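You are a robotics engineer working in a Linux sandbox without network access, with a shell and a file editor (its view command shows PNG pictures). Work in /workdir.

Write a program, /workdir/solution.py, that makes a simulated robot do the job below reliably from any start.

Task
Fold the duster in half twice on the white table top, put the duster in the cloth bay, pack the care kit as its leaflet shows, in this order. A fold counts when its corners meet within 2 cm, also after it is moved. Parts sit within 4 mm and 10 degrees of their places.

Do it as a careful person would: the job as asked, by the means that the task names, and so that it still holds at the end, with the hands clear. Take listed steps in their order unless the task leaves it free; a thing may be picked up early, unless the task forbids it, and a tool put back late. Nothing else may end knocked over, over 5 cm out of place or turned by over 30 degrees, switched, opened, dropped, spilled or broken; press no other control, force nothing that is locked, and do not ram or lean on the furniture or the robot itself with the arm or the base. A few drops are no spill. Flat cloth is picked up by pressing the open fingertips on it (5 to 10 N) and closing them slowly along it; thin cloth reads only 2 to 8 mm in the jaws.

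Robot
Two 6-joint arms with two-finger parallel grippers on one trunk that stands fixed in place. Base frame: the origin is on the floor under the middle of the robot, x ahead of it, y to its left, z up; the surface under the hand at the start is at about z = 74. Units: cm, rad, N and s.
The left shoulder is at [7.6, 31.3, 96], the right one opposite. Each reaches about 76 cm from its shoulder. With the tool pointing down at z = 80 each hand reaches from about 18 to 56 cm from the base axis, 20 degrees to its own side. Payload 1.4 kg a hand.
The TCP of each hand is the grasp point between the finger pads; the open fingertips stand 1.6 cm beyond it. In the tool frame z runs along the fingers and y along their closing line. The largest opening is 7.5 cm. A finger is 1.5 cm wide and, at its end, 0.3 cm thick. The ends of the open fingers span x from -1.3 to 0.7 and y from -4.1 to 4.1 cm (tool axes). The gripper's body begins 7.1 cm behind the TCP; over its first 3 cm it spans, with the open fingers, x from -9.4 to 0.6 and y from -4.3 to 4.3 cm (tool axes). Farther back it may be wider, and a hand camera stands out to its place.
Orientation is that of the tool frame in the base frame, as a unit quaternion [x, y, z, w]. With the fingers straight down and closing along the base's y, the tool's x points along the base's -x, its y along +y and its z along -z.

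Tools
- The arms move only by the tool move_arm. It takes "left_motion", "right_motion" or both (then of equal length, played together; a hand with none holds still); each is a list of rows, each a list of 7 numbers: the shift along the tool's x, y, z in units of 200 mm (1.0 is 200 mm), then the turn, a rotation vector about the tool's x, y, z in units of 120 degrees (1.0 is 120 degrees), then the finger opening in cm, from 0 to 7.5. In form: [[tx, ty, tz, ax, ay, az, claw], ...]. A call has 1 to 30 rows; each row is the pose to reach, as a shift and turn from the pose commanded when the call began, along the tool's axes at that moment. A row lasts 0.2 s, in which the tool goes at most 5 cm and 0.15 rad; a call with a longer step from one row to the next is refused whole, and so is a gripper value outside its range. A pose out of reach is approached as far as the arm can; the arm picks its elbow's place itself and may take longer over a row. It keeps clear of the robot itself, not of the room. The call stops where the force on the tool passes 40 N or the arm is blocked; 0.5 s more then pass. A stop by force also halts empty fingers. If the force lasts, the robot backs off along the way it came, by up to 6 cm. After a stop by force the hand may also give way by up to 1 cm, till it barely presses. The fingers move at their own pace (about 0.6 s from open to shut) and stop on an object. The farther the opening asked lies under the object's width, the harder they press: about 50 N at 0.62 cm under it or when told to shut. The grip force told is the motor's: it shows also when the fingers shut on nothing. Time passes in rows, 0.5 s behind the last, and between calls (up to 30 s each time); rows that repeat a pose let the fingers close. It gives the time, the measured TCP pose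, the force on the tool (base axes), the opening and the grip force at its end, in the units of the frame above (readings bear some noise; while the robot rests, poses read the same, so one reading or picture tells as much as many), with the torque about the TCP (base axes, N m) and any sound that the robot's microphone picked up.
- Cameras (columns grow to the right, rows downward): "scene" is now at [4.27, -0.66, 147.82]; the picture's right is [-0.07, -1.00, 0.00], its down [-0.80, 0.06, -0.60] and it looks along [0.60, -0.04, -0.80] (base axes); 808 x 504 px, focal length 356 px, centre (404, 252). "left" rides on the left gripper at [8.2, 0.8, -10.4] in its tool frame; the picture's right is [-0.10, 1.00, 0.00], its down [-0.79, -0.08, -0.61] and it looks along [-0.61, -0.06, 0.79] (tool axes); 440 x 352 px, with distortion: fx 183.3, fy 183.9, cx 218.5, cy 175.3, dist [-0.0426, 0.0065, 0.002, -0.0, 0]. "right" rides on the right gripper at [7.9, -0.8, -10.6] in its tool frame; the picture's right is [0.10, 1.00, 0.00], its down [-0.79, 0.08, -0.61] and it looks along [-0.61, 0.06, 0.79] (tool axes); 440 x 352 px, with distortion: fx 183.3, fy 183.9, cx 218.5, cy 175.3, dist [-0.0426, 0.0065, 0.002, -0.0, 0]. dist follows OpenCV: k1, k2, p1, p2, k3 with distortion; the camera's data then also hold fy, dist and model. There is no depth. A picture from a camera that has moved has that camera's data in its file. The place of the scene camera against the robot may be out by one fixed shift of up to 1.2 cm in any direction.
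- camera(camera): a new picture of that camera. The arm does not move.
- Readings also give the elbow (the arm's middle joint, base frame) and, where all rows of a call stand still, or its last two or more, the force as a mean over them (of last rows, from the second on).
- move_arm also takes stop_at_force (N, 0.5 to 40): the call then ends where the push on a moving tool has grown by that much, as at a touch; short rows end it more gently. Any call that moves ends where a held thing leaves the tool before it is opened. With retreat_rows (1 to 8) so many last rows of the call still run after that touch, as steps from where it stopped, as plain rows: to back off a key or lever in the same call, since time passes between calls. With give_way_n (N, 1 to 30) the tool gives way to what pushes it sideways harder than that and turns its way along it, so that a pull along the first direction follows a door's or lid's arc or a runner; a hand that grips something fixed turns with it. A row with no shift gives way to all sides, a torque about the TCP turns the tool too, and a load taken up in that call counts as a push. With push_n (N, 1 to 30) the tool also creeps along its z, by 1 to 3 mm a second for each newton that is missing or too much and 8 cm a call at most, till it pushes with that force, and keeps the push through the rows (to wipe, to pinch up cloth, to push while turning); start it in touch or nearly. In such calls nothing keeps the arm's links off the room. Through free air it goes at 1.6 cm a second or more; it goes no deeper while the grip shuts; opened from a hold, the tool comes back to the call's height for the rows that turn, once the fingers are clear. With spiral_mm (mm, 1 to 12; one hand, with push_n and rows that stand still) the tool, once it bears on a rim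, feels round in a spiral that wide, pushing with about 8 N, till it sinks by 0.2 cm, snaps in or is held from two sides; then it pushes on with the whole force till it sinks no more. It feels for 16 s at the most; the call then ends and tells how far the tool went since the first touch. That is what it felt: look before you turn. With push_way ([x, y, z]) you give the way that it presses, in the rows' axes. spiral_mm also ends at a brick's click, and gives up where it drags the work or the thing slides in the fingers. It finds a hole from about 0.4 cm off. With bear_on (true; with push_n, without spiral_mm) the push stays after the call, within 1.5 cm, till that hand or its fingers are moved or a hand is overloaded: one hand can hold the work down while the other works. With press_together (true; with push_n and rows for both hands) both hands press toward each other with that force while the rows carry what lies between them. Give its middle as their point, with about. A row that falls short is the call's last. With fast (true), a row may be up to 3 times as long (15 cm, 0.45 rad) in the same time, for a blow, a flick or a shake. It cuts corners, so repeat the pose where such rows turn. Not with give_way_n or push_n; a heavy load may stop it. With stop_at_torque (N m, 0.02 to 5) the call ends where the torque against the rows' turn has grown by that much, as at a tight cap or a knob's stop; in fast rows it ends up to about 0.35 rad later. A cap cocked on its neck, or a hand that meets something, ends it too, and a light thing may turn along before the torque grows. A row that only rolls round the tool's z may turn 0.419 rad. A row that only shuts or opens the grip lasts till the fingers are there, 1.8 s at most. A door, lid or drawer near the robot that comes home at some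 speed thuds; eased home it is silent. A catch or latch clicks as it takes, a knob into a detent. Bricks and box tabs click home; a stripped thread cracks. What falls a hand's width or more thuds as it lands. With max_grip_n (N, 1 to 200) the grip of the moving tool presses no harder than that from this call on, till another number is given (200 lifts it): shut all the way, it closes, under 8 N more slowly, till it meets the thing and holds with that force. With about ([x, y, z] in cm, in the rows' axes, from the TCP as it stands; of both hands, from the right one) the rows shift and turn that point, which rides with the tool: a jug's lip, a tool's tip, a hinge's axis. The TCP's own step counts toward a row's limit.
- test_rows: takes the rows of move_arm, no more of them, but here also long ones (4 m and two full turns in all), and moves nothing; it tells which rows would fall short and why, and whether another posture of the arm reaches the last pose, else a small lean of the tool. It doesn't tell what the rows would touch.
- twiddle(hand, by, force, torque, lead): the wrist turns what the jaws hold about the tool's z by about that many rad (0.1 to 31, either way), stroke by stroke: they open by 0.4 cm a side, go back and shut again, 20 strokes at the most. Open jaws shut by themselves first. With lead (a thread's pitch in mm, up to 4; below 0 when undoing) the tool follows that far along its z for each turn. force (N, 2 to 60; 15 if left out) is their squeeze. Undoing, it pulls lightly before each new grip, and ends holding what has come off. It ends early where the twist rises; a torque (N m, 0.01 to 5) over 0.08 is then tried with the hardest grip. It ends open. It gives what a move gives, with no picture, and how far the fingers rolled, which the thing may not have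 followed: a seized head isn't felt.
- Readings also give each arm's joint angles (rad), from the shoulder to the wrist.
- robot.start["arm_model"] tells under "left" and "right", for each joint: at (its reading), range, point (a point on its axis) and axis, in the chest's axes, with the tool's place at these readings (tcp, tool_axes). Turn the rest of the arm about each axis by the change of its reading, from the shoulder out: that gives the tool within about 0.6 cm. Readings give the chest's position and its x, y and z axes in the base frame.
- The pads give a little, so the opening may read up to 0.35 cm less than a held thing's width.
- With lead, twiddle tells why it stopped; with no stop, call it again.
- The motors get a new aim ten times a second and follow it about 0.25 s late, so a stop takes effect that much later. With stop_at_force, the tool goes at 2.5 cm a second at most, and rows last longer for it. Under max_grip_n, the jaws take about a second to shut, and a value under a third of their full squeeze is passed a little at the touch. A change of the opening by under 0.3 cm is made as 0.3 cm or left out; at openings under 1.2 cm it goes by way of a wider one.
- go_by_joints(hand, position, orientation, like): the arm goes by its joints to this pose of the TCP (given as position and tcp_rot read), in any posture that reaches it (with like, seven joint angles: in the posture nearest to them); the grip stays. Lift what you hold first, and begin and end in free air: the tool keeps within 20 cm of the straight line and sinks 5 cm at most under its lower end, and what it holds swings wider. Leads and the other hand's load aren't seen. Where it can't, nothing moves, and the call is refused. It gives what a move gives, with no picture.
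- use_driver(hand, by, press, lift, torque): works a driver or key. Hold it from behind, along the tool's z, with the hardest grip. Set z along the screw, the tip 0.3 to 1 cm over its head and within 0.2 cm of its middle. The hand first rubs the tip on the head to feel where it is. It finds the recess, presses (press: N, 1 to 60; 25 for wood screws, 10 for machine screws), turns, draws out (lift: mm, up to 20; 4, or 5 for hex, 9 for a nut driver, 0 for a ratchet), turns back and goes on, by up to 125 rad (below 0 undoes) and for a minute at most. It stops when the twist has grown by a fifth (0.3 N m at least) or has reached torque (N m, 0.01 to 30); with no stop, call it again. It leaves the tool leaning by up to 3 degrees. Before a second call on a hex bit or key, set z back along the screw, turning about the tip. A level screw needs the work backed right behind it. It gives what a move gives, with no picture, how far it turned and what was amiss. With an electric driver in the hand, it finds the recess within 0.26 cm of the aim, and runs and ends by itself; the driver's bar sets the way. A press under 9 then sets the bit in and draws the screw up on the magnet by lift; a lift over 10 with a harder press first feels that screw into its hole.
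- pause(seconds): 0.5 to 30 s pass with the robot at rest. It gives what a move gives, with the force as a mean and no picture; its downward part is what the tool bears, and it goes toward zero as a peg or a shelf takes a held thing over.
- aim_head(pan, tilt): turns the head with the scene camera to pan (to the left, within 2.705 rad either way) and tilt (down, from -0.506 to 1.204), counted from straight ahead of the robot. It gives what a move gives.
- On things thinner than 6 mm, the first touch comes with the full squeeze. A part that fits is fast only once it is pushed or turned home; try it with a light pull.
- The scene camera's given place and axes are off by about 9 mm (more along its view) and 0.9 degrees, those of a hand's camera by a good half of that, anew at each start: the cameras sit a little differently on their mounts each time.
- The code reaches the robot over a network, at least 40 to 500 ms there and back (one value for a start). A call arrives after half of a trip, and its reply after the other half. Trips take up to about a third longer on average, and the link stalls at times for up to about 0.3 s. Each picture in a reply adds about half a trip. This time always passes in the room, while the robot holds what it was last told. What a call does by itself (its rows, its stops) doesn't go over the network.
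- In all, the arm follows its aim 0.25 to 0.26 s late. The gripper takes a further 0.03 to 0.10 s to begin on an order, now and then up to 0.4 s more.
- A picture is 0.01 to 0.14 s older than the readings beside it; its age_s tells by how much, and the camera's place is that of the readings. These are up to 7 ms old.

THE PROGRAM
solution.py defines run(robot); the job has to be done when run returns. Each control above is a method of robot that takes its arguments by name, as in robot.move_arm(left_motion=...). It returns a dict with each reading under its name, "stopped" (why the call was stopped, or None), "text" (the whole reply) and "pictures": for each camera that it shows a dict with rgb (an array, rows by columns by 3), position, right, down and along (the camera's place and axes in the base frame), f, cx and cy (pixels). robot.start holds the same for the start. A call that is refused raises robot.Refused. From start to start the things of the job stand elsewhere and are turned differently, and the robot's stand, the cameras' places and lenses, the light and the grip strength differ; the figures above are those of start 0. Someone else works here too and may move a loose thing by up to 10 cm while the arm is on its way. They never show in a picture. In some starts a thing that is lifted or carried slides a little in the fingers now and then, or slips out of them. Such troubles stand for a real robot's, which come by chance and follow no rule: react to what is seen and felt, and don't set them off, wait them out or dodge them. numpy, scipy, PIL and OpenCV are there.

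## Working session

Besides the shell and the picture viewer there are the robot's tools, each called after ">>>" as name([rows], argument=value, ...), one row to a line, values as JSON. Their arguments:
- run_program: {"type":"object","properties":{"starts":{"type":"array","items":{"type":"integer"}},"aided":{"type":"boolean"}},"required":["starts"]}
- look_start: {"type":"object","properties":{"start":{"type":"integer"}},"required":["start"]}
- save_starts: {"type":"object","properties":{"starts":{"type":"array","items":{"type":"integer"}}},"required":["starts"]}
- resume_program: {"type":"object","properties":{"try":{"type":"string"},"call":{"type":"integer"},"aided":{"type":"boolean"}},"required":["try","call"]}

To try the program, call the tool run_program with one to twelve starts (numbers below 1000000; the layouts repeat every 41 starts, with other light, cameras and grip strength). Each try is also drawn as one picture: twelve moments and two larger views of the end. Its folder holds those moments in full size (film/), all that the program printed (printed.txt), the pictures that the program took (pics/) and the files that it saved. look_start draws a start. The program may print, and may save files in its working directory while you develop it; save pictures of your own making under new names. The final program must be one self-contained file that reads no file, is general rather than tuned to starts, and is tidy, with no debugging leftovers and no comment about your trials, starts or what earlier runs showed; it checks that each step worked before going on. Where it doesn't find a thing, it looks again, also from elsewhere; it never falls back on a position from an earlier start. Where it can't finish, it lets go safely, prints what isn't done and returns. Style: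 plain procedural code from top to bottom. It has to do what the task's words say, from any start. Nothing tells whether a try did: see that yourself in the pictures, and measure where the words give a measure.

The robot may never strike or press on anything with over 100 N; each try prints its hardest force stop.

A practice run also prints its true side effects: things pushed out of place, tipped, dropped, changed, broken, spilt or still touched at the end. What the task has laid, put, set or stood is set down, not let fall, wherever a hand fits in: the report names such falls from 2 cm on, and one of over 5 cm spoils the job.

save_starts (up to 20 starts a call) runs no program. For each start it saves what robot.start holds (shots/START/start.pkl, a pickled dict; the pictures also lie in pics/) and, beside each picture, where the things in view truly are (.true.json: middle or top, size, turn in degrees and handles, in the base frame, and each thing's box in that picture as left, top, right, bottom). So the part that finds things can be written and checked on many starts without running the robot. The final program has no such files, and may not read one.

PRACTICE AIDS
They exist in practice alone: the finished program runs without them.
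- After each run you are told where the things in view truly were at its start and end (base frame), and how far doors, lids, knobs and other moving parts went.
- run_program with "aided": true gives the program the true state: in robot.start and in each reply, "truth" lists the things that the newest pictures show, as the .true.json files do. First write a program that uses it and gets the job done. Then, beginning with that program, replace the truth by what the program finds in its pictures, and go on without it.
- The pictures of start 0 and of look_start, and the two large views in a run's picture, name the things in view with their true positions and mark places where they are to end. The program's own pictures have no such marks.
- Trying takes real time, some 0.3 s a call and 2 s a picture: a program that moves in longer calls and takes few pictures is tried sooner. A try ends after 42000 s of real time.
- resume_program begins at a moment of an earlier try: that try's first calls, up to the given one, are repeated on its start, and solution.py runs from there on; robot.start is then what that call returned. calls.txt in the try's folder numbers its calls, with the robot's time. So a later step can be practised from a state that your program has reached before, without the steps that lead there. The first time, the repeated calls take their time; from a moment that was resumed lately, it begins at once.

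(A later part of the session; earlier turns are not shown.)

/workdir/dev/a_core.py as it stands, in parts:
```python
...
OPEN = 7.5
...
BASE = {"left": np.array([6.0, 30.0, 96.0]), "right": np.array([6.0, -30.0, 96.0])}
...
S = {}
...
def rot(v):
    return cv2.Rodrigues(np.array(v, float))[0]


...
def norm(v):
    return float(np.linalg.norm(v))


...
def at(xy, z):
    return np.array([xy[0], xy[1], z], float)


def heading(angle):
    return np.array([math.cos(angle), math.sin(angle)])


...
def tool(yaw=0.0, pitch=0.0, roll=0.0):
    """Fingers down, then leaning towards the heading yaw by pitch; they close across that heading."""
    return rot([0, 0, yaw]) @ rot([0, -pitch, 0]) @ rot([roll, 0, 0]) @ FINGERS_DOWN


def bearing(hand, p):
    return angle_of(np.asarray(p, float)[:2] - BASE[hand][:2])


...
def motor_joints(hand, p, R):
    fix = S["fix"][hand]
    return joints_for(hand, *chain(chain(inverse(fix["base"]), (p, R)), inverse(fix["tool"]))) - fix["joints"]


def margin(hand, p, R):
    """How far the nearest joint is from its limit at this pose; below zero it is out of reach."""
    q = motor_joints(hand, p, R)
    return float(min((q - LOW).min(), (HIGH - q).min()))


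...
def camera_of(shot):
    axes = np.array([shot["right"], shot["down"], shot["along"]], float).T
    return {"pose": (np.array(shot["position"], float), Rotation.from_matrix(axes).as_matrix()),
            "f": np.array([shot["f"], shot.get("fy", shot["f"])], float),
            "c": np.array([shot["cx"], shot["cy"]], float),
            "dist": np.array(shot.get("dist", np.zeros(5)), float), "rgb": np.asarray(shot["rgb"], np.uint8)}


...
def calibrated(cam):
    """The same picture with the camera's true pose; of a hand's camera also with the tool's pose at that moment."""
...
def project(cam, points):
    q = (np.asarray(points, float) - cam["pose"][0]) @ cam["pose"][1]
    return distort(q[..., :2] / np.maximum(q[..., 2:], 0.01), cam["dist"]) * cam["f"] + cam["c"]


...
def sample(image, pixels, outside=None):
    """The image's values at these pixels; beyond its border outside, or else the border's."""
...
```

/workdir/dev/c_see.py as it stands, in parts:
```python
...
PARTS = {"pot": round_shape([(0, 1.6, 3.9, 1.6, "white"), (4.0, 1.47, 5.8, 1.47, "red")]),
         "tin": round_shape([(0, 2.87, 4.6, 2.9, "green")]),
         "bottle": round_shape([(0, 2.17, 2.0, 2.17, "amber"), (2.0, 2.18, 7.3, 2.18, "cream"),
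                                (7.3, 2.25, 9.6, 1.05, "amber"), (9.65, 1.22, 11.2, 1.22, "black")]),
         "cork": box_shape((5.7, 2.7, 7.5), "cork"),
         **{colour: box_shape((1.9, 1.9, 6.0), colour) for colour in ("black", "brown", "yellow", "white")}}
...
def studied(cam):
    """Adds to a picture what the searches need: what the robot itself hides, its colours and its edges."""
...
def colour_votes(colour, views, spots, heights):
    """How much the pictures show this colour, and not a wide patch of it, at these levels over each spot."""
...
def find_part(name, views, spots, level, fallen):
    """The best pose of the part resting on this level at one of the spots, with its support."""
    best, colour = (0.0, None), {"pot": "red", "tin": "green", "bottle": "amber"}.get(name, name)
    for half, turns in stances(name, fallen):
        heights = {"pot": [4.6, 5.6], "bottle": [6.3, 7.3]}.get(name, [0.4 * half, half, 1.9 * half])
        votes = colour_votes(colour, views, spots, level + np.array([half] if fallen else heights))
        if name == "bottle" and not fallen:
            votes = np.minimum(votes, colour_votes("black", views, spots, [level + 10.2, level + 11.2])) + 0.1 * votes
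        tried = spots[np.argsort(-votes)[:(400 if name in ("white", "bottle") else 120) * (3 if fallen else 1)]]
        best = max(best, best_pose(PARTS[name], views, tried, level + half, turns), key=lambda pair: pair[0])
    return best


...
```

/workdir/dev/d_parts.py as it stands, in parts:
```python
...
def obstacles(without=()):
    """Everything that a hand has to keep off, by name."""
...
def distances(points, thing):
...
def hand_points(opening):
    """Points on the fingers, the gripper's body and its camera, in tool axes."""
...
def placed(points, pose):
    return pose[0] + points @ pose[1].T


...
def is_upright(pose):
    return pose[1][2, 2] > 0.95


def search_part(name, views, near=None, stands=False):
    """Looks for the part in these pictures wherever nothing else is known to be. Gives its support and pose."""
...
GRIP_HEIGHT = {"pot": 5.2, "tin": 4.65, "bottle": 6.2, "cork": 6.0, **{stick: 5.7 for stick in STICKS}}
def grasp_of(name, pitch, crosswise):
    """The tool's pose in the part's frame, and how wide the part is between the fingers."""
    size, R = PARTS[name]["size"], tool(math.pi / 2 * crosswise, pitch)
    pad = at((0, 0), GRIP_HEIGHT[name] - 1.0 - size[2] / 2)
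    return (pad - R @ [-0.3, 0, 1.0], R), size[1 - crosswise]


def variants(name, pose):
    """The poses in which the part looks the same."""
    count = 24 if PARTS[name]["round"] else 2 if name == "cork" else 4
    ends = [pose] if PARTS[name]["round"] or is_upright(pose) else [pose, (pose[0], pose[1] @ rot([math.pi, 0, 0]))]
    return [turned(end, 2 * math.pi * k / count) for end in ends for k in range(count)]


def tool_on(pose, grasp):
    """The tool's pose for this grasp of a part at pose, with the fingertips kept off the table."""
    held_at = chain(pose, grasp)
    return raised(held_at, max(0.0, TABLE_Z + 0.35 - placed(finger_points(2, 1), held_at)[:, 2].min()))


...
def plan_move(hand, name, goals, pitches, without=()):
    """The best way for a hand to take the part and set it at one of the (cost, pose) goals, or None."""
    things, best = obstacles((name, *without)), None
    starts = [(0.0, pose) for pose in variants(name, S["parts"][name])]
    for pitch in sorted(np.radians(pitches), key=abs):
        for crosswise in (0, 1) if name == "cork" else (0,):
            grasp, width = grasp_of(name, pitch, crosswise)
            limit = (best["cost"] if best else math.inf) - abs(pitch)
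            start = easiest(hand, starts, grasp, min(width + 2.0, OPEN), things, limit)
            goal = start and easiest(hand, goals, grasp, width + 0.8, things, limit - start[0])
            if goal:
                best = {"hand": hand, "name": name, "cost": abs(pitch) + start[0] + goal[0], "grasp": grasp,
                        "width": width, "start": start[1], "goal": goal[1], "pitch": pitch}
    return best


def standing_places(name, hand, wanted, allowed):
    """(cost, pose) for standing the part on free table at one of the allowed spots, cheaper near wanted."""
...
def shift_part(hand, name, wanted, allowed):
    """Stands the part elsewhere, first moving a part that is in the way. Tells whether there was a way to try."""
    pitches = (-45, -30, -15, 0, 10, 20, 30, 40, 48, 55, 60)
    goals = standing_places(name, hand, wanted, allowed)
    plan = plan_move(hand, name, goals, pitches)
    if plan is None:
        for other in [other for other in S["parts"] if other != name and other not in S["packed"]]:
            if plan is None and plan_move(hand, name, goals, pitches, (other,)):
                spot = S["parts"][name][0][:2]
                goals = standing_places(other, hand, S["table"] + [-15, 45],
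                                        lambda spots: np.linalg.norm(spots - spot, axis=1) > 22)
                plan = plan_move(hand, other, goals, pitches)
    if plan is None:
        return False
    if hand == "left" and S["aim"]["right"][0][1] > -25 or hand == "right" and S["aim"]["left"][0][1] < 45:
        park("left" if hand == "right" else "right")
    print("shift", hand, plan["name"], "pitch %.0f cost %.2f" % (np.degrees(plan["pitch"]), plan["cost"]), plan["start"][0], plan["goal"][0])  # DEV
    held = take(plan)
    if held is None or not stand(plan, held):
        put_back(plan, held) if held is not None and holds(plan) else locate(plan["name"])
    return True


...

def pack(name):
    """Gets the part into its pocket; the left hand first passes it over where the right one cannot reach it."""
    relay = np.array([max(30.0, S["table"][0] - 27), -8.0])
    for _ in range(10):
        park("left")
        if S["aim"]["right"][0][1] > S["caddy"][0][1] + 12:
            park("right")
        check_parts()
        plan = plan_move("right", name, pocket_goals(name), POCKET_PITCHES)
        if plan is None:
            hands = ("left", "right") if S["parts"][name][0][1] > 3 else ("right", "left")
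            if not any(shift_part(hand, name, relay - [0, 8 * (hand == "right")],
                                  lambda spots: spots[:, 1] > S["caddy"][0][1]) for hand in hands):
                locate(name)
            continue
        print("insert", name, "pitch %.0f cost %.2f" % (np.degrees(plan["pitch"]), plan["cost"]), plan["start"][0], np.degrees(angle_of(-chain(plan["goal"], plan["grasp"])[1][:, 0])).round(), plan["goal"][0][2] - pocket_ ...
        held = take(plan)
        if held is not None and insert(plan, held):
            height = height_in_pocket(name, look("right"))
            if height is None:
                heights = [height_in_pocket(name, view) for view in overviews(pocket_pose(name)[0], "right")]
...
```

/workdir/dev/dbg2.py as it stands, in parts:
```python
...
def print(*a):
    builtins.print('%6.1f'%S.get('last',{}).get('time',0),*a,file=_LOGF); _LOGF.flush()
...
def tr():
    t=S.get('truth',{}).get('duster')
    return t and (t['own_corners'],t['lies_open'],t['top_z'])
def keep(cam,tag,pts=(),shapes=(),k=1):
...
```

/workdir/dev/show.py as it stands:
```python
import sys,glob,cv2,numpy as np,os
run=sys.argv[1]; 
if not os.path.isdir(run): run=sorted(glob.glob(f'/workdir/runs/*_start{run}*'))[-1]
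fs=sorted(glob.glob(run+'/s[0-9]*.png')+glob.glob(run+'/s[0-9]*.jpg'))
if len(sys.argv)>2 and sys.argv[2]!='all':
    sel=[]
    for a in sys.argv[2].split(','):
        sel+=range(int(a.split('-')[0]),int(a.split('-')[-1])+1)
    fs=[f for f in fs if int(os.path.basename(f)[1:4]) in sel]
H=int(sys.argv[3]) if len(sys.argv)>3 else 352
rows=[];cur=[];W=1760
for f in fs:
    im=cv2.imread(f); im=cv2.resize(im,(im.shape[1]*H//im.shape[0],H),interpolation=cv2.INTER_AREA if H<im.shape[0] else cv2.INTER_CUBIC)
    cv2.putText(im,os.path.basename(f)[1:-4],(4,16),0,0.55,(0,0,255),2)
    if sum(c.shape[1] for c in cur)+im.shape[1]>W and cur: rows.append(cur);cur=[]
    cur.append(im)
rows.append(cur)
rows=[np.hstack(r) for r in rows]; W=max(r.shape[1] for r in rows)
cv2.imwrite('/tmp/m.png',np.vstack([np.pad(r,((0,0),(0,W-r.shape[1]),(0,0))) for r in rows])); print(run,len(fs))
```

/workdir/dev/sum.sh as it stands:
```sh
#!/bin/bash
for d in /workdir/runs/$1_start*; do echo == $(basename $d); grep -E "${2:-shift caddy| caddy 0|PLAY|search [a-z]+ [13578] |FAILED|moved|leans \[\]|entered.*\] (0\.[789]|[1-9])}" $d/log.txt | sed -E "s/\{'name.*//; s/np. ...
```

```bash
cd /workdir; for s in 7 27 19; do echo == $s; grep -vE "servo|in hand|caddy_from|labels|^\s*\[|search [a-z]+ 9 " runs/025_start$s/log.txt | sed -E "s/np.float64//g; s/array//g; s/; the commanded.*//" | cut -c1-190 | awk '!(/search/ && n++>5)' | tail -24; done
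```

```text
== 7
  39.9 ((([37.82, -9.07, 75.5 ]), ([[ 0.14, -0.99,  0.  ],
  39.9 pocket out of reach cork [-0.7  0. ]
  39.9 pocket out of reach cork [0.8 0. ]
  39.9 pocket out of reach black [2.3 0. ]
  39.9 pocket out of reach black [ 2.3 -2.5]
  39.9 pocket out of reach black [ 2.3 -5. ]
  39.9 shift caddy 3 -7.5
  74.0 pushed right p [ 34.13 -34.45  77.41] aim [ 33.09 -36.31  77.12] F [0.0, 7.0, 7.5] T [-0.11, 0.32, -0.25] gap 7.49 0.1 None
  86.1 caddy 0.8743688880718836 [ 33.16 -47.1   74.  ] -2.4120594907690003 [33.2, -47.2, 75.7]
  94.6 pushed right p [ 51.92 -48.07  77.23] aim [ 53.26 -47.95  77.12] F [-4.2, 0.9, 2.5] T [0.1, -0.02, 0.06] gap 7.49 0.2 None
 105.7 caddy 0.8985041574297199 [ 36.49 -47.09  74.  ] -3.345990736566536 [36.4, -47.1, 75.7]
 105.7 shift left pot pitch 0 cost 0.82 [40.29 30.39 76.9 ] [27.69  3.59 76.9 ]
 110.9 look pot 0.73 [ 0.04  0.15 -0.  ] [40.4, 30.3, 76.9]
 112.9 look pot 0.70 [-0.06  0.1  -0.  ] [40.4, 30.3, 76.9]
 114.7 gripped left p [39.94 30.43 79.03] aim [39.89 30.48 78.9 ] F [0.0, 0.2, -0.4] T [0.06, 0.02, 0.02] gap 3.07 59.9 None
 116.6    PLAY stopped in row 5 (left hand): the held thing left the tool
 119.5 search pot 1 0.34 [32.1 28.9 76.9] 0.28 [34.7 29.3 75.6] [36.0, 30.5, 75.6]
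 128.0 search pot 3 0.25 [32.6 29.6 76.9] 0.35 [35.2 29.7 75.6] [36.0, 30.5, 75.6]
 134.8 search pot 5 0.36 [35.2 30.  75.6] [36.0, 30.5, 75.6]
 146.2 search pot 3 0.23 [32.5 29.6 76.9] 0.32 [37.5 30.4 75.6] [36.0, 30.5, 75.6]
 169.1 search pot 3 0.22 [32.6 29.4 76.9] 0.32 [37.4 30.4 75.6] [36.0, 30.5, 75.6]
 179.5 search pot 13 0.25 [34.5 32.2 75.6] [36.0, 30.5, 75.6]
 291.2 FAILED the part 'pot' is not to be found
 324.5 snap 3 scene  ([[35.4, -12.6, 74.1], [43.7, -16.1, 74.1], [33.9, -11.5, 77.5], [33.6, 4.1, 74.1]], 0.21, 79.5)
== 27
  37.3 ((([54.49, -1.14, 75.5 ]), ([[ 0.79, -0.61,  0.  ],
  37.3 shift caddy 0 0
  37.3 shift left pot pitch 0 cost 0.17 [43.01 45.5  76.9 ] [33.39 -7.74 76.9 ]
  48.3 look pot 0.73 [-0.1   0.07 -0.  ] [41.9, 45.9, 76.9]
  50.2 look pot 0.70 [-0.13  0.08 -0.  ] [41.9, 45.9, 76.9]
  53.5 gripped left p [42.58 45.56 79.31] aim [42.57 45.73 79.3 ] F [-0.1, 0.6, -0.4] T [0.02, 0.02, 0.0] gap 3.1 59.0 None
  59.1 stood left p [33.22 -7.77 79.38] aim [33.28 -7.59 79.02] F [-0.3, 0.6, -0.3] T [0.03, 0.02, 0.0] gap 3.1 58.9 None
  67.3 insert pot pitch 0 cost 0.52 [33.34 -7.93 76.9 ] -15.0 0.0
  73.0 look pot 0.75 [-0.21 -0.03 -0.  ] [32.3, -7.8, 76.9]
  74.8 look pot 0.73 [-0.05  0.04 -0.  ] [32.3, -7.8, 76.9]
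  78.2 gripped right p [32.86 -7.97 79.26] aim [32.84 -7.93 79.24] F [-0.5, 0.4, 0.3] T [-0.02, 0.0, 0.04] gap 3.1 58.7 None
  81.5 leans [(-1.0, 0, ([1, 1])), (-1.0, 1, ([-1, -1])), (-1.0, 2, ([ 1, -1])), (-1.0, 3, ([-1,  1]))]
  86.6 entered [1 1] -0.21 right p [ 40.11 -41.47  80.56] aim [ 40.12 -41.43  80.81] F [0.2, -0.5, -0.4] T [-0.02, -0.02, -0.02] gap 3.1 59.4 None
  87.9 home -0.12 right p [ 40.15 -41.48  79.6 ] aim [ 40.12 -41.43  79.31] F [-1.2, 1.0, 2.7] T [0.03, -0.01, 0.0] gap 3.1 58.8 None
  90.4 in pocket pot 0.78 at 0.00 low 0.78
  90.4 packed pot
  93.9 search tin 1 0.67 [76.7 16.2 76.3] 0.55 [76.3 16.1 76.9] [75.8, 16.6, 76.3]
 102.1 search tin 3 0.77 [76.9 16.2 76.3] 0.58 [76.7 16.2 76.9] [75.8, 16.6, 76.3]
 106.5 search tin 1 0.66 [76.7 16.2 76.3] 0.65 [76.7 16.2 76.9] [75.8, 16.6, 76.3]
 115.5 search tin 3 0.76 [76.8 16.2 76.3] 0.57 [76.8 16.2 76.9] [75.8, 16.6, 76.3]
 119.9 search tin 1 0.64 [76.7 16.2 76.3] 0.61 [76.3 15.8 76.9] [75.8, 16.6, 76.3]
 129.0 search tin 3 0.78 [76.9 16.2 76.3] 0.57 [76.8 16.2 76.9] [75.8, 16.6, 76.3]
 222.9 FAILED the part 'tin' is not in its pocket
 227.3 snap 8 scene  ([[49.1, 1.2, 74.2], [53.0, -9.9, 74.2], [48.7, -0.9, 78.9], [57.4, 14.3, 74.1]], 0.21, 80.1)
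== 19
 220.3 gripped left p [47.31  6.51 78.62] aim [47.14  6.49 78.45] F [1.0, -0.7, 2.3] T [0.04, -0.06, 0.0] gap 5.71 51.8 None
 223.4 stood left p [47.51  6.78 78.59] aim [47.52  6.87 78.29] F [-0.2, -0.3, 0.8] T [0.07, 0.02, 0.01] gap 5.71 52.1 None
 230.7 shift left tin pitch 10 cost 1.60 [47.84  6.61 76.3 ] [47.85  6.69 76.3 ]
 235.9 look tin 0.78 [-0.17 -0.31 -0.  ] [48.9, 5.9, 76.3]
 238.5 look tin 0.74 [ 0.08 -0.09 -0.  ] [48.9, 5.9, 76.3]
 241.9 gripped left p [47.41  6.43 78.68] aim [47.26  6.32 78.49] F [2.5, -0.9, 1.6] T [-0.03, 0.0, -0.01] gap 5.71 52.4 None
 245.0 stood left p [47.53  6.81 78.63] aim [47.51  6.87 78.38] F [-3.3, 0.5, 1.2] T [0.01, 0.06, 0.0] gap 5.71 52.0 None
 252.4 shift left tin pitch 10 cost 1.60 [47.86  6.64 76.3 ] [47.85  6.69 76.3 ]
 257.6 look tin 0.77 [-0.21 -0.19 -0.  ] [48.8, 5.9, 76.3]
 260.3 look tin 0.73 [-0.27 -0.08 -0.  ] [48.8, 5.9, 76.3]
 264.1 gripped left p [46.87  6.62 78.6 ] aim [46.76  6.42 78.72] F [0.6, 0.0, 0.5] T [0.06, -0.01, 0.03] gap 5.69 52.1 None
 267.2 stood left p [47.29  6.96 78.58] aim [47.34  6.97 78.3 ] F [-0.3, -0.4, 1.2] T [0.0, -0.09, 0.02] gap 5.69 51.7 None
 274.5 shift left tin pitch 10 cost 1.60 [47.8   6.69 76.3 ] [47.85  6.69 76.3 ]
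 279.7 look tin 0.77 [-0.04 -0.46 -0.  ] [49.0, 5.8, 76.3]
 282.4 look tin 0.75 [-0.05 -0.02 -0.  ] [49.0, 5.8, 76.3]
 285.8 gripped left p [47.56  6.35 78.79] aim [47.3   6.29 78.67] F [-1.1, 0.9, 0.2] T [-0.01, -0.07, 0.0] gap 5.67 51.9 None
 288.9 stood left p [47.65  6.74 78.81] aim [47.66  6.79 78.52] F [-0.9, 0.9, 1.6] T [-0.07, 0.02, 0.01] gap 5.69 51.1 None
 296.3 shift left tin pitch 10 cost 1.60 [47.83  6.65 76.3 ] [47.85  6.69 76.3 ]
 301.5 look tin 0.78 [-0.18 -0.33 -0.  ] [48.9, 5.9, 76.3]
 304.3 look tin 0.73 [-0.06 -0.09 -0.  ] [48.9, 5.9, 76.3]
 308.2 gripped left p [47.16  6.49 78.47] aim [47.04  6.34 78.48] F [1.1, -0.4, 0.5] T [0.05, 0.0, -0.02] gap 5.71 52.0 None
 311.2 stood left p [47.34  6.77 78.44] aim [47.38  6.95 78.16] F [-0.2, -0.2, 0.8] T [0.04, 0.0, 0.04] gap 5.71 51.5 None
 313.6 FAILED the part 'tin' is not in its pocket
 318.6 snap 28 scene  ([[33.3, -15.1, 74.1], [42.2, -20.6, 74.1], [32.4, -17.3, 76.2], [33.2, -2.7, 74.1]], 0.21, 80.7)
```

```bash
cd /workdir; cat > dev/p8.py <<'E'
import os; os.chdir('/workdir/dev')
for f in('a_core','b_cal','c_see','d_parts'): exec(open(f+'.py').read())
import pickle,glob,json,sys
np.set_printoptions(suppress=True,precision=2,linewidth=200)
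TN={'pot':'touch up pot','tin':'green beeswax tin','bottle':'worktop oil bottle','cork':'cork block',**{c:c+' filler stick' for c in ("black", "brown", "yellow", "white")}}
accepted=lambda *a:True
def load(run,tag='survey'):
    S.update(pickle.load(open(f'/workdir/runs/{run}/state_{tag}.pkl','rb')))
def pic(run,n,g=7.5):
    f=glob.glob(f'/workdir/runs/{run}/pics/{n:03d}_*.png')[0]; name=f[:-4].split('_')[-1]
    j=json.load(open(f[:-3]+'json')); j['rgb']=cv2.imread(f)[:,:,::-1].copy()
    return studied(calibrated(dict(camera_of(j),name=name,gap=g)))
E
awk '$0~/camera/' runs/025_start7/calls.txt | awk '{print $1,$2,$3,$4,$5,$6}' | sed -n 28,42p | cut -c1-80
```

```text
231 114.8 s camera  
236 119.6 s camera  
243 125.2 s camera  
246 128.1 s camera  
249 132.2 s camera  
251 134.9 s camera  
253 143.5 s camera  
255 146.3 s camera  
257 150.3 s camera  
259 153.1 s camera  
262 166.5 s camera  
264 169.2 s camera  
272 176.8 s camera  
275 179.6 s camera  
283 203.5 s camera  
```

```bash
cd /workdir; cat > /tmp/q.py <<'E'
exec(open('/workdir/dev/p8.py').read())
load('025_start7')
ims=[]
P=np.array([36.0,30.5,75.6])
for n in (236,243,246,249,251,253,255):
    v=pic('025_start7',n); u=project(v,P)
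    k=6 if v['name']=='scene' else 4; r=120//k
    c=cv2.getRectSubPix(v['rgb'],(2*r,2*r),tuple(map(float,u)))
    ims.append(cv2.resize(c,(240,240),interpolation=cv2.INTER_CUBIC)[:,:,::-1])
    print(n,v['name'],u,sample(v['tones'],project(v,P+np.array([[-2,0,1.5],[-1,0,1.5],[0,0,1.5],[1,0,1.5],[2,0,1.5]]))).round(2).tolist())
cv2.imwrite('/tmp/m.png',np.hstack(ims))
E
python3 /tmp/q.py
```

```text
Traceback (most recent call last):
  File "/tmp/q.py", line 6, in <module>
    v=pic('025_start7',n); u=project(v,P)
  File "<string>", line 10, in pic
IndexError: list index out of range
```

View /tmp/m.png

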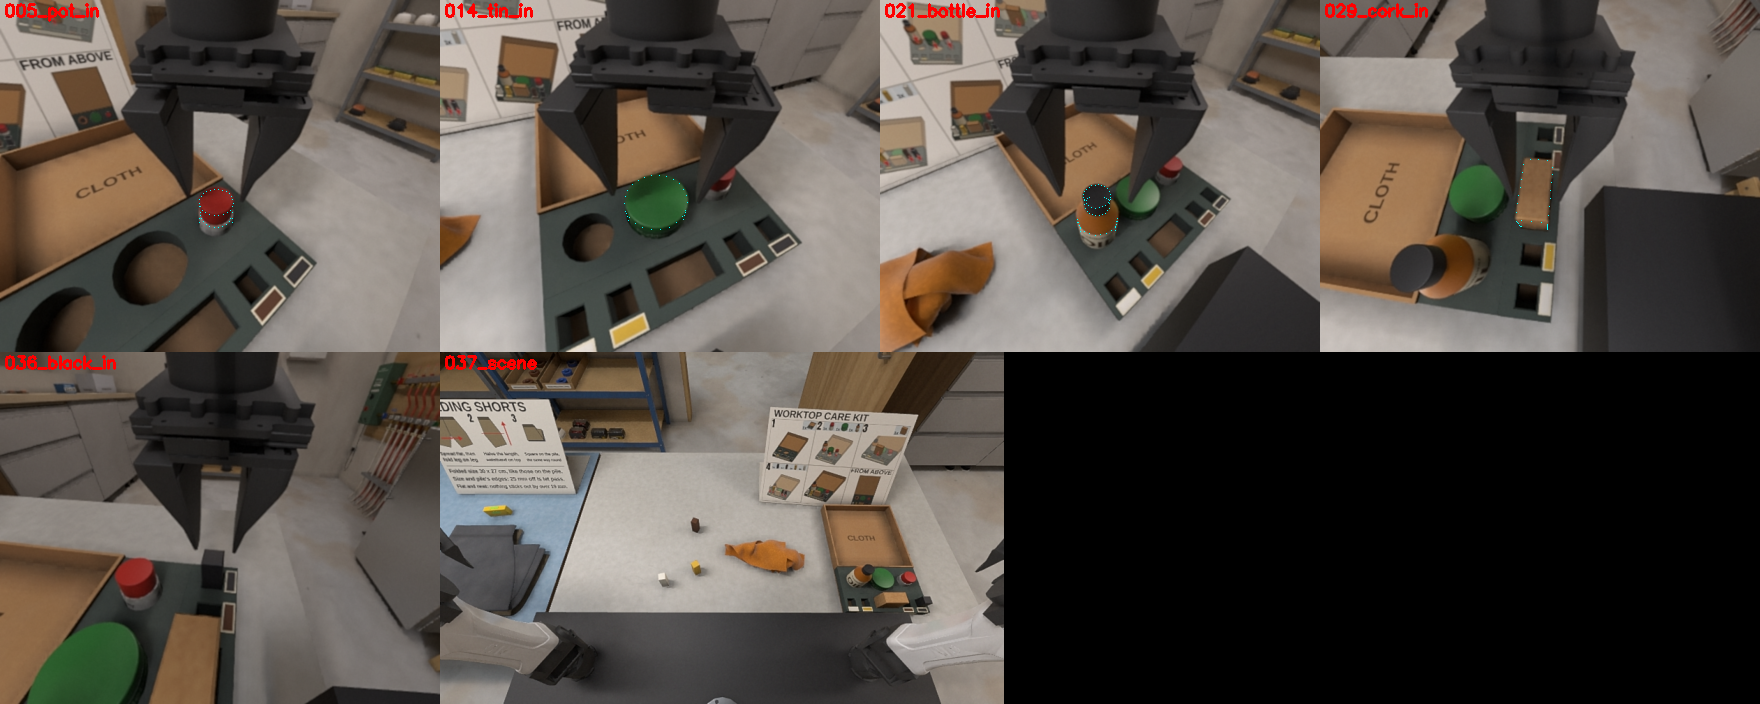

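```bash
cd /workdir; ls runs/025_start7/pics | grep png | sed -n 26,40p | paste -sd' '; ls runs/025_start7/pics | wc -l
```

```text
228_right.png 231_right.png 232_scene.png 240_left.png 244_left.png 246_left.png 252_scene.png 259_left.png 263_left.png 266_left.png 269_left.png 272_left.png 274_left.png 276_left.png 279_left.png
114
```

```bash
cd /workdir; sed -i 's/for n in (236,243,246,249,251,253,255)/for n in (232,240,244,246,259,263,266)/' /tmp/q.py; python3 /tmp/q.py
```

```text
232 scene [240.67 304.91] [[-0.009999999776482582, -0.009999999776482582, 0.07000000029802322], [-0.009999999776482582, -0.009999999776482582, 0.07999999821186066], [-0.009999999776482582, -0.0, 0.05999999865889549], [-0.009999999776482582, -0.019999999552965164, -0.029999999329447746], [0.009999999776482582, -0.009999999776482582, -0.17000000178813934]]
240 left [227.71  85.52] [[-0.009999999776482582, -0.009999999776482582, 0.12999999523162842], [-0.009999999776482582, -0.009999999776482582, 0.11999999731779099], [-0.009999999776482582, -0.019999999552965164, 0.09000000357627869], [-0.0, -0.009999999776482582, 0.03999999910593033], [0.009999999776482582, 0.019999999552965164, -0.4399999976158142]]
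244 left [228.29  99.07] [[-0.0, -0.019999999552965164, 0.12999999523162842], [-0.0, -0.009999999776482582, 0.12999999523162842], [0.0, -0.019999999552965164, 0.07000000029802322], [0.0, -0.009999999776482582, -0.009999999776482582], [0.009999999776482582, 0.029999999329447746, -0.3700000047683716]]
246 left [228.72  99.88] [[-0.0, -0.009999999776482582, 0.14000000059604645], [-0.009999999776482582, -0.009999999776482582, 0.14000000059604645], [-0.0, -0.019999999552965164, 0.09000000357627869], [0.0, -0.009999999776482582, -0.0], [0.0, 0.029999999329447746, -0.3799999952316284]]
259 left [221.85 154.82] [[0.9700000286102295, 0.05999999865889549, -0.75], [0.03999999910593033, 0.029999999329447746, -1.350000023841858], [-0.009999999776482582, 0.019999999552965164, -0.6800000071525574], [-0.009999999776482582, -0.009999999776482582, 0.0], [-0.0, 0.0, 0.18000000715255737]]
263 left [243.2  158.37] [[0.8799999952316284, 0.03999999910593033, -0.5099999904632568], [0.009999999776482582, -0.009999999776482582, 0.30000001192092896], [-0.0, -0.0, 0.3199999928474426], [-0.0, -0.009999999776482582, 0.3199999928474426], [-0.009999999776482582, -0.0, 0.28999999165534973]]
266 left [202.57 128.91] [[0.9599999785423279, 0.05000000074505806, -0.6700000166893005], [0.0, -0.009999999776482582, 0.1899999976158142], [0.009999999776482582, -0.0, 0.15000000596046448], [-0.0, -0.009999999776482582, 0.18000000715255737], [0.009999999776482582, -0.0, 0.14000000059604645]]
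```

View /tmp/m.png

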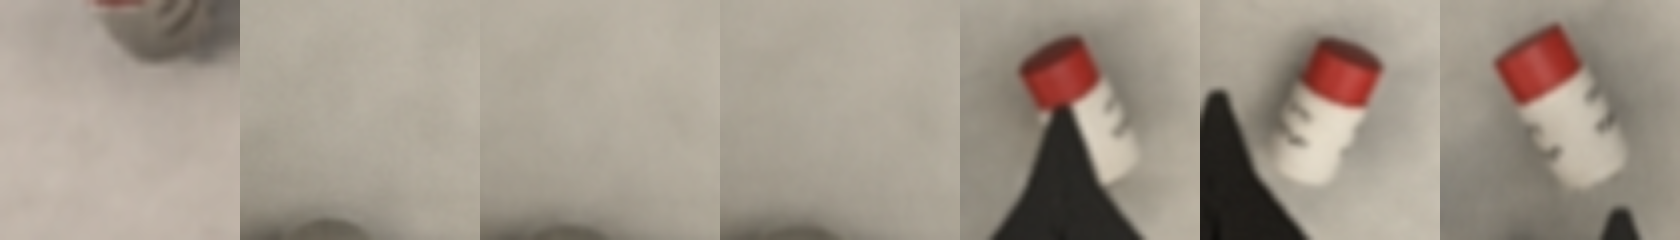

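```bash
cd /workdir/dev; python3 - <<'E'
p='c_see.py'; s=open(p).read()
s=s.replace('''        votes = colour_votes(colour, views, spots, level + np.array([half] if fallen else heights))
        if name == "bottle" and not fallen:
''','''        votes = colour_votes(colour, views, spots, level + np.array([half] if fallen else heights))
        if fallen and name in ("pot", "bottle"):
            votes = np.max([colour_votes(colour, views, spots + (2.0 if name == "pot" else 2.8) * heading(angle),
                                         [level + half]) for angle in np.arange(8) * math.pi / 4], 0)
        elif name == "bottle":
''')
open(p,'w').write(s)
p='d_parts.py'; s=open(p).read()
old=s[s.index('    if plan is None:\n        for other in [other'):s.index('    if plan is None:\n        return False\n    if hand == "left" and')]
new='''    loose = [other for other in S["parts"] if other != name and other not in S["packed"]]
    unhindered = plan or plan_move(hand, name, goals, pitches, loose)
    if plan is None and unhindered:
        cloud, spot = placed(hand_points(OPEN), tool_on(unhindered["start"], unhindered["grasp"])), S["parts"][name][0]
        for other in sorted(loose, key=lambda other: distances(cloud, obstacles()[other]).min())[:3]:
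            goals = standing_places(other, hand, S["table"] + [-15, 48], lambda spots: (
                np.linalg.norm(spots[:, None] - cloud[::8, :2], axis=2).min(1) > 8) & (spots[:, 1] > spot[1]))
            plan = plan or plan_move(hand, other, goals, pitches)
'''
s=s.replace(old,new)
s=s.replace('''            if not any(shift_part(hand, name, relay - [0, 8 * (hand == "right")],
                                  lambda spots: spots[:, 1] > S["caddy"][0][1]) for hand in hands):''','''            if not any(shift_part(hand, name, relay - [0, 8 * (hand == "right")], handy) for hand in hands):''')
s=s.replace('''def pack(name):''','''def handy(spots):
    """Which of these spots the right hand reaches with its fingers straight down."""
    return (np.linalg.norm(spots - BASE["right"][:2], axis=1) < 46) & (spots[:, 1] > S["caddy"][0][1])


def pack(name):''')
open(p,'w').write(s)
E
cat > /tmp/q.py <<'E'
exec(open('/workdir/dev/p8.py').read())
load('025_start7'); S['truth']={}
del S['parts']['pot']
V=[pic('025_start7',n) for n in (252,259,263)]
print(search_part('pot',V[:1])[0]); print(search_part('pot',V,np.array([35,30,75]))[0])
load('025_start27'); del S['parts']['pot']; S['duster']=None
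print({k:v[0] for k,v in S['parts'].items()})
def take(plan): return 1
def stand(plan,held): S['parts'][plan['name']]=plan['goal']; return True
park=lambda *a:0
for i in range(4): print(shift_part('left','tin',np.array([34,-8]),handy))
E
python3 /tmp/q.py
```

```text
search pot 1 0.34 [32.1 28.9 76.9] 0.54 [35.9 30.6 75.6] None
0.5375619245113669
search pot 3 0.24 [32.3 29.2 76.9] 0.53 [35.7 30.6 75.6] None
0.5302069587933881
{'tin': array([77.13, 16.21, 76.3 ]), 'bottle': array([34.49, 36.34, 79.6 ]), 'cork': array([47.7 , 16.44, 77.75]), 'black': array([56.01, 24.15, 77.  ]), 'brown': array([51.94, 46.58, 77.  ]), 'yellow': array([72.54, 32.96, 77.  ]), 'white': array([61.51, 21.28, 77.  ])}
False
False
False
False
```

```bash
cd /workdir/dev; cat > /tmp/q.py <<'E'
exec(open('/workdir/dev/p8.py').read())
load('025_start27'); S['truth']={}
print(S['fix']['left']['base'][0],S['fix']['left']['joints'])
p0=S['parts']['tin'][0]; b=bearing('left',p0)
for pitch in (45,50,55,58,60,63,66,70):
    g,w=grasp_of('tin',math.radians(pitch),0)
    out=[]
    for back in np.arange(0,8,0.25):
        h=tool_on((p0-at(heading(b),0)*back,rot([0,0,b])),g)
        if margin('left',*h)>0.04: break
    print(pitch,back,placed(hand_points(7.5),h)[:,2].min()-74,motor_joints('left',*h))
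import glob,json
rs=[]
for f in sorted(glob.glob('/workdir/shots/*/pics/000_scene.true.json'))+sorted(glob.glob('/workdir/shots/*/000_scene.true.json')):
    T=json.load(open(f)); T=T if isinstance(T,list) else T.get('things',T)
    for t in T:
        if t['name'] in TN.values():
            r=norm(np.array(t['centre'][:2])-BASE['left'][:2])
            if r>63: rs.append((round(r,1),f.split('/')[3],t['name'][:6],t['centre'][:2]))
print(sorted(rs)[::-1])
E
python3 /tmp/q.py
```

```text
[ 1.3   0.11 -0.05] [ 0.01  0.02 -0.   -0.05 -0.02 -0.09]
45 5.25 2.518629145558876 [-0.2   1.34  0.62  0.45  0.    0.09]
50 3.5 2.407756322042161 [-0.2   1.36  0.63  0.33  0.01  0.09]
55 1.75 1.1042561949502243 [-0.2   1.41  0.6   0.23  0.01  0.09]
58 1.0 0.33082630349451847 [-0.2   1.41  0.63  0.14  0.01  0.09]
60 0.5 -0.17986928465769836 [-0.2   1.42  0.64  0.09  0.01  0.09]
63 0.0 -0.9369708137262052 [-0.2   1.42  0.68 -0.01  0.01  0.09]
66 0.0 -1.6814997746431573 [-0.2   1.39  0.79 -0.14  0.01  0.09]
70 0.0 -2.6511262512886304 [-0.2   1.38  0.89 -0.29  0.01  0.09]
[(71.1, '27', 'green ', [75.8, 16.6]), (66.6, '13', 'touch ', [67.2, 3.7]), (66.0, '2', 'yellow', [71.4, 21.4]), (65.8, '21', 'workto', [71.4, 22.9]), (65.6, '3', 'brown ', [71.5, 26.5]), (65.4, '17', 'workto', [69.7, 15.0]), (65.3, '27', 'yellow', [71.2, 33.4]), (64.3, '2', 'white ', [70.2, 33.0]), (63.5, '11', 'yellow', [68.0, 16.4])]
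```

```bash
cd /workdir/dev; python3 - <<'E'
p='d_parts.py'; s=open(p).read()
s=s.replace('''    """The tool's pose in the part's frame, and how wide the part is between the fingers."""
    size, R = PARTS[name]["size"], tool(math.pi / 2 * crosswise, pitch)
    pad = at((0, 0), GRIP_HEIGHT[name] - 1.0 - size[2] / 2)
''','''    """The tool's pose in the part's frame, and how wide the part is between the fingers.
    At full stretch only the fingertips take it."""
    size, R = PARTS[name]["size"], tool(math.pi / 2 * crosswise, pitch)
    short = 0.22 * size[crosswise] * (pitch > 1.0)
    pad = at(-short * heading(math.pi / 2 * crosswise), GRIP_HEIGHT[name] - 1.0 - size[2] / 2)
''')
s=s.replace("pitches = (-45, -30, -15, 0, 10, 20, 30, 40, 48, 55, 60)","pitches = (-45, -30, -15, 0, 10, 20, 30, 40, 48, 53, 57, 58.5, 63)")
s=s.replace('''    starts = [(0.0, pose) for pose in variants(name, S["parts"][name])]
''','''    starts = [(0.0, pose) for pose in variants(name, S["parts"][name])]
    if PARTS[name]["round"] and is_upright(starts[0][1]):
        starts.append((0.0, (starts[0][1][0], rot([0, 0, bearing(hand, starts[0][1][0])]))))
''')
open(p,'w').write(s)
E
cat > /tmp/q.py <<'E'
exec(open('/workdir/dev/p8.py').read())
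load('025_start27'); del S['parts']['pot']; S['duster']=None
def take(plan): return 1
def stand(plan,held): S['parts'][plan['name']]=plan['goal']; return True
park=lambda *a:0
import time
for i in range(4): t=time.time(); print(shift_part('left','tin',np.array([34,-8]),handy),time.time()-t)
E
python3 /tmp/q.py
```

```text
shift left tin pitch 58 cost 2.85 [77.13 16.21 76.3 ] [33.39 -7.74 76.3 ]
True 0.07161569595336914
shift left tin pitch 0 cost 0.13 [33.39 -7.74 76.3 ] [33.39 -7.74 76.3 ]
True 0.058712005615234375
shift left tin pitch 0 cost 0.13 [33.39 -7.74 76.3 ] [33.39 -7.74 76.3 ]
True 0.05877399444580078
shift left tin pitch 0 cost 0.13 [33.39 -7.74 76.3 ] [33.39 -7.74 76.3 ]
True 0.058489322662353516
```

```bash
cd /workdir/dev
cat k10.py k11.py k12.py | cut -c1-170; ls ../runs | head -40 | paste -sd' '; cat > /tmp/q.py <<'E'
exec(open('/workdir/dev/p8.py').read())
ims=[]
for s in range(0,24):
    d=f'/workdir/shots/{s}/pics/000_scene'
    j=json.load(open(d+'.json')); j['rgb']=cv2.imread(d+'.png'); cam=camera_of(j)
    T=json.load(open(d+'.true.json')); T=T if isinstance(T,list) else T.get('things',T)
    t=[t for t in T if t['name']=='duster'][0]
    c=np.array(t.get('centre',t.get('middle'))); k=7
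    X,Y=np.meshgrid(c[0]+16-np.arange(32*k)/k,c[1]+20-np.arange(40*k)/k,indexing='ij')
    im=sample(cam['rgb'],project(cam,np.stack([X,Y,0*X+75],-1))).copy()
    for i,q in enumerate(t['own_corners']): cv2.putText(im,str(i),(int((c[1]+20-q[1])*k)-4,int((c[0]+16-q[0])*k)+4),0,0.5,(255,0,0),1)
    cv2.putText(im,str(s),(4,16),0,0.6,(0,0,255),2); ims.append(im)
cv2.imwrite('/tmp/m.png',np.vstack([np.hstack(ims[i:i+6]) for i in range(0,24,6)]))
E
python3 /tmp/q.py
```

```text
exec(open('k2.py').read().split("\nif __"+"name__")[0])
D=pickle.load(open('/tmp/true.pkl','rb'))
lsd=cv2.createLineSegmentDetector()
for s in (3,7,12,18,20,22):
    V,_,_=pickle.load(open(f'/tmp/calb{s}.pkl','rb')); V=[v for v in V if v['tag']!='touch']; Ns=[];L=[]
    for i,v in enumerate(V):
        cam=dict(v['cam'],p=D[s]['p'][i],R=D[s]['R'][i])
        seg=lsd.detect(cv2.cvtColor(cam['rgb'],cv2.COLOR_RGB2GRAY))[0].reshape(-1,2,2)
        l=np.linalg.norm(seg[:,0]-seg[:,1],axis=1); seg=seg[l>25]; l=l[l>25]
        r=rays(cam,seg); n=np.cross(r[:,0],r[:,1]); n/=np.linalg.norm(n,axis=1)[:,None]; Ns.append(n);L.append(l)
    n=np.vstack(Ns); l=np.concatenate(L); w=np.zeros(3)
    for sc in(0.02,0.01,0.006,0.004):
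        A=n@rot(w).T; k=np.abs(A).argmin(1); ok=np.abs(A).min(1)<3*sc
        w=least_squares(lambda w:(n@rot(w).T)[np.arange(len(n)),k][ok],w,loss='cauchy',f_scale=sc).x
    okv=ok&(k==2); wv=least_squares(lambda w:(n@rot(np.r_[w,0]).T)[okv,2],w[:2],loss='cauchy',f_scale=.004).x
    print(s,np.degrees(w),np.bincount(k[ok]),'vertical only',np.degrees(wv), np.degrees(np.median(np.abs((n@rot(w).T)[np.arange(len(n)),k][ok]))))
exec(open('a_core.py').read()); exec(open('b_cal.py').read())
import pickle,time
np.set_printoptions(suppress=True,precision=2,linewidth=200)
D=pickle.load(open('/tmp/true.pkl','rb'))
def load16(s):
    d=pickle.load(open(f'../runs/016_start{s}/log.pkl','rb')); V=[]
    for l in d['log']:
        c=l['cam']; v=dict(pose=(c['p'],c['R']),f=c['f'],c=c['c'],dist=c['dist'],rgb=c['rgb'],name=l['name'],tag=l['tag'],truth=l['truth'],gap=7.5)
        h=l['name']
        if h!='scene': v['read']=(np.array(l['last'][h+'_position']),Rotation.from_quat(l['last'][h+'_tcp_rot']).as_matrix())
        V.append(v)
    return V,d['start']
if __name__=='__main__':
  for s in (3,7,12,18,20,22):
    t0=time.time(); V,start=load16(s)
    begin(type('R',(),dict(start=start))); W=[v for v in V if v['tag']=='survey']
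    for h in SIDE: fit_mount(h,[v for v in W if v['name']==h],[v['read'] for v in W if v['name']==h])
    n=fit_calibration(W); x=S['dev x']; print(s,n,round(time.time()-t0,1),'lean',np.degrees(x[30:32]),'scene',x[32:35],np.degrees(x[35:38]))
    for h,k in(('left',0),('right',15)):
        E=[]
        for i,v in enumerate([v for v in V if v['tag']!='touch']):
            if v['name']==h:
                p,R=calibrated(v)['pose']; E.append(np.r_[p-D[s]['p'][i],np.degrees(rotvec(R@D[s]['R'][i].T))])
        print('  ',h[0],np.degrees(x[k:k+6]),x[k+6:k+9],x[k+9:k+12],np.degrees(x[k+12:k+15]),'mount',S['dev mount '+h][:3],'\n       err',np.mean(E,0),np.std(E,0))
    print('   touch',[ (calibrated(v)['tool'][0]+calibrated(v)['tool'][1]@TIP)[[0,2]] for v in V if v['tag']=='touch'])
    pickle.dump(({k:S[k] for k in('fix','own gripper')},[calibrated(v) for v in V]),open(f'/tmp/views{s}.pkl','wb'))
exec(open('k11.py').read().split("\nif __"+"name__")[0])
src=open('b_cal.py').read()
def low(pose):
    p,R=pose; return min((p+R@[x,y,z])[2] for x,z in((0.7,1.55),(-0.7,1.6)) for y in(-.6,.6))
for name,rep in (('base',{}),('tight',{'0.2, 0.3, 0.3, 0.3, 0.006':'0.1, 0.05, 0.05, 0.05, 0.006'}),
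    ('tight+j23',{'0.2, 0.3, 0.3, 0.3, 0.006':'0.1, 0.05, 0.05, 0.05, 0.006','[0.012, 0.012, 0.01,':'[0.012, 0.012, 0.003,'}),
    ('tight+play',{'0.2, 0.3, 0.3, 0.3, 0.006':'0.1, 0.05, 0.05, 0.05, 0.006','[0.0025, 0.0008, 0.0008, 0.0014, 0.002, 0.002]':'[0.003, 0.002, 0.002, 0.003, 0.003, 0.003]
    s2=src
    for a,b in rep.items(): assert a in s2; s2=s2.replace(a,b)
    exec(s2); T=[];EE=[];SD=[]
    for s in (3,7,12,18,20,22):
        V,start=load16(s)
        begin(type('R',(),dict(start=start))); W=[v for v in V if v['tag']=='survey']
        for h in SIDE: fit_mount(h,[v for v in W if v['name']==h],[v['read'] for v in W if v['name']==h])
        n=fit_calibration(W)
        for h in SIDE:
            E=[]
            for i,v in enumerate([v for v in V if v['tag']!='touch']):
                if v['name']==h:
                    p,R=calibrated(v)['pose']; E.append(np.r_[p-D[s]['p'][i],np.degrees(rotvec(R@D[s]['R'][i].T))])
            EE.append(np.mean(E,0));SD.append(np.std(E,0))
        T.append([low(calibrated(v)['tool'])-74 for v in V if v['tag']=='touch'])
    print(name,'mean',np.mean(EE,0),'sd',np.std(EE,0),'within',np.mean(SD,0)); print(np.array(T).T)
002_start1 004_start0 005_start0 005_start1 005_start5 006_start5 007_start5 008_start5 009_start5 010_start19 010_start5 010_start8 011_start5 012_start5 013_start5 014_start12 014_start20 014_start21 014_start3 014_start9 015_start12 016_start12 016_start18 016_start20 016_start22 016_start3 016_start7 017_start7 018_start7 019_start0 019_start22 020_start0 020_start18 020_start22 020_start3 021_start7 022_start25 022_start3 022_start6 022_start7
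```

View /tmp/m.png

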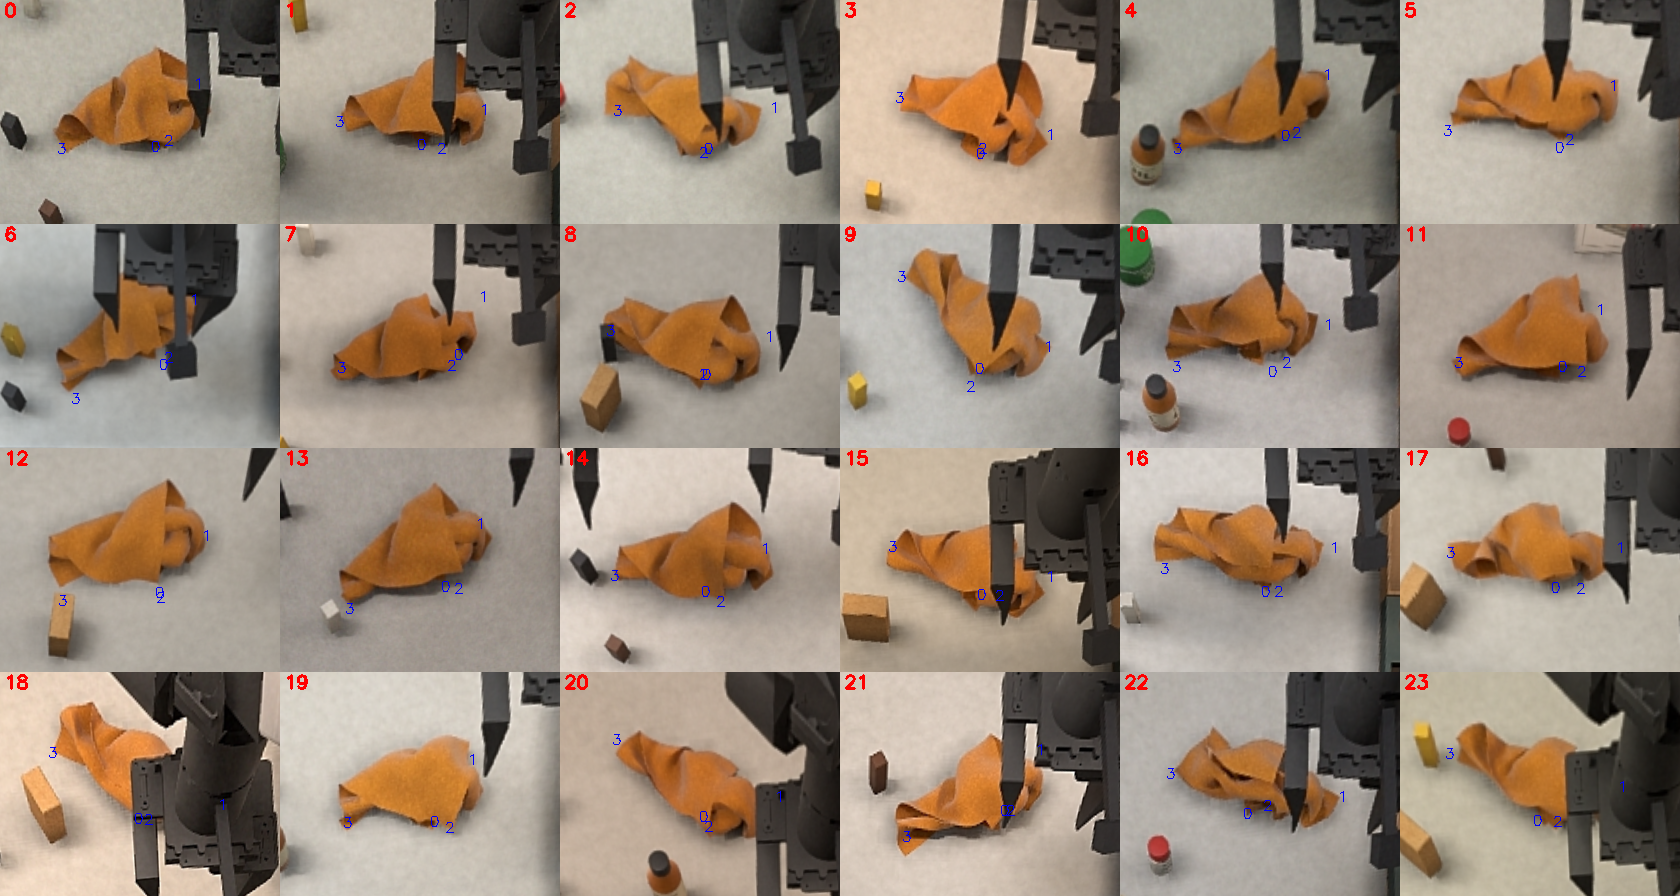

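```bash
cd /workdir; for r in 010_start8 013_start5 015_start12; do ls runs/$r | grep -E "^s[0-9]" | paste -sd' '; done; python3 dev/show.py runs/015_start12 all 250; cp /tmp/m.png /tmp/m1.png; python3 dev/show.py runs/013_start5 all 250; sed -n '/^def run/,$p' runs/015_start12/solution.py | cut -c1-160
```

```text
s001_start.png s002_left_corner.png s003_left_corner.png s004_scene.png s005_kite.png s006_right_corner.png s007_right_corner.png s008_scene.png s009_triangle.png s010_right_corner.png s011_right_corner.png s012_scene.png s013_laid.png s014_free.png
s001_rightlaid.png s002_rightfree.png s003_free.png
s001_rightcorner0.png s002_rightcornerc.png s003_rightcornerc.png s004_rightcornerup.png s005_rightcornerfree.png s006_rightperp0.png s007_rightperpc.png s008_rightperpc.png s009_rightperpup.png s010_rightperpfree.png s011_leftpar0.png s012_leftparc.png s013_leftparc.png s014_leftparup.png s015_leftparfree.png
runs/015_start12 15
runs/013_start5 3
def run(robot):
    dev_begin(robot); dev_zone()
    C=np.array(tr()[0])[:,:2]; e=unit(C[3]-C[0]); n=-left_of(e)
    trial('right','corner',C[0]+unit(e+n)*3.2,angle_of(e+n),5.0)
    C=np.array(tr()[0])[:,:2]
    trial('right','perp',C[0]+e*9+n*3.2,angle_of(e),5.0)
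    C=np.array(tr()[0])[:,:2]; e=unit(C[3]-C[0]); n=-left_of(e)
    trial('left','par',C[3]-e*3.5+n*1.2,angle_of(n),5.0)
```

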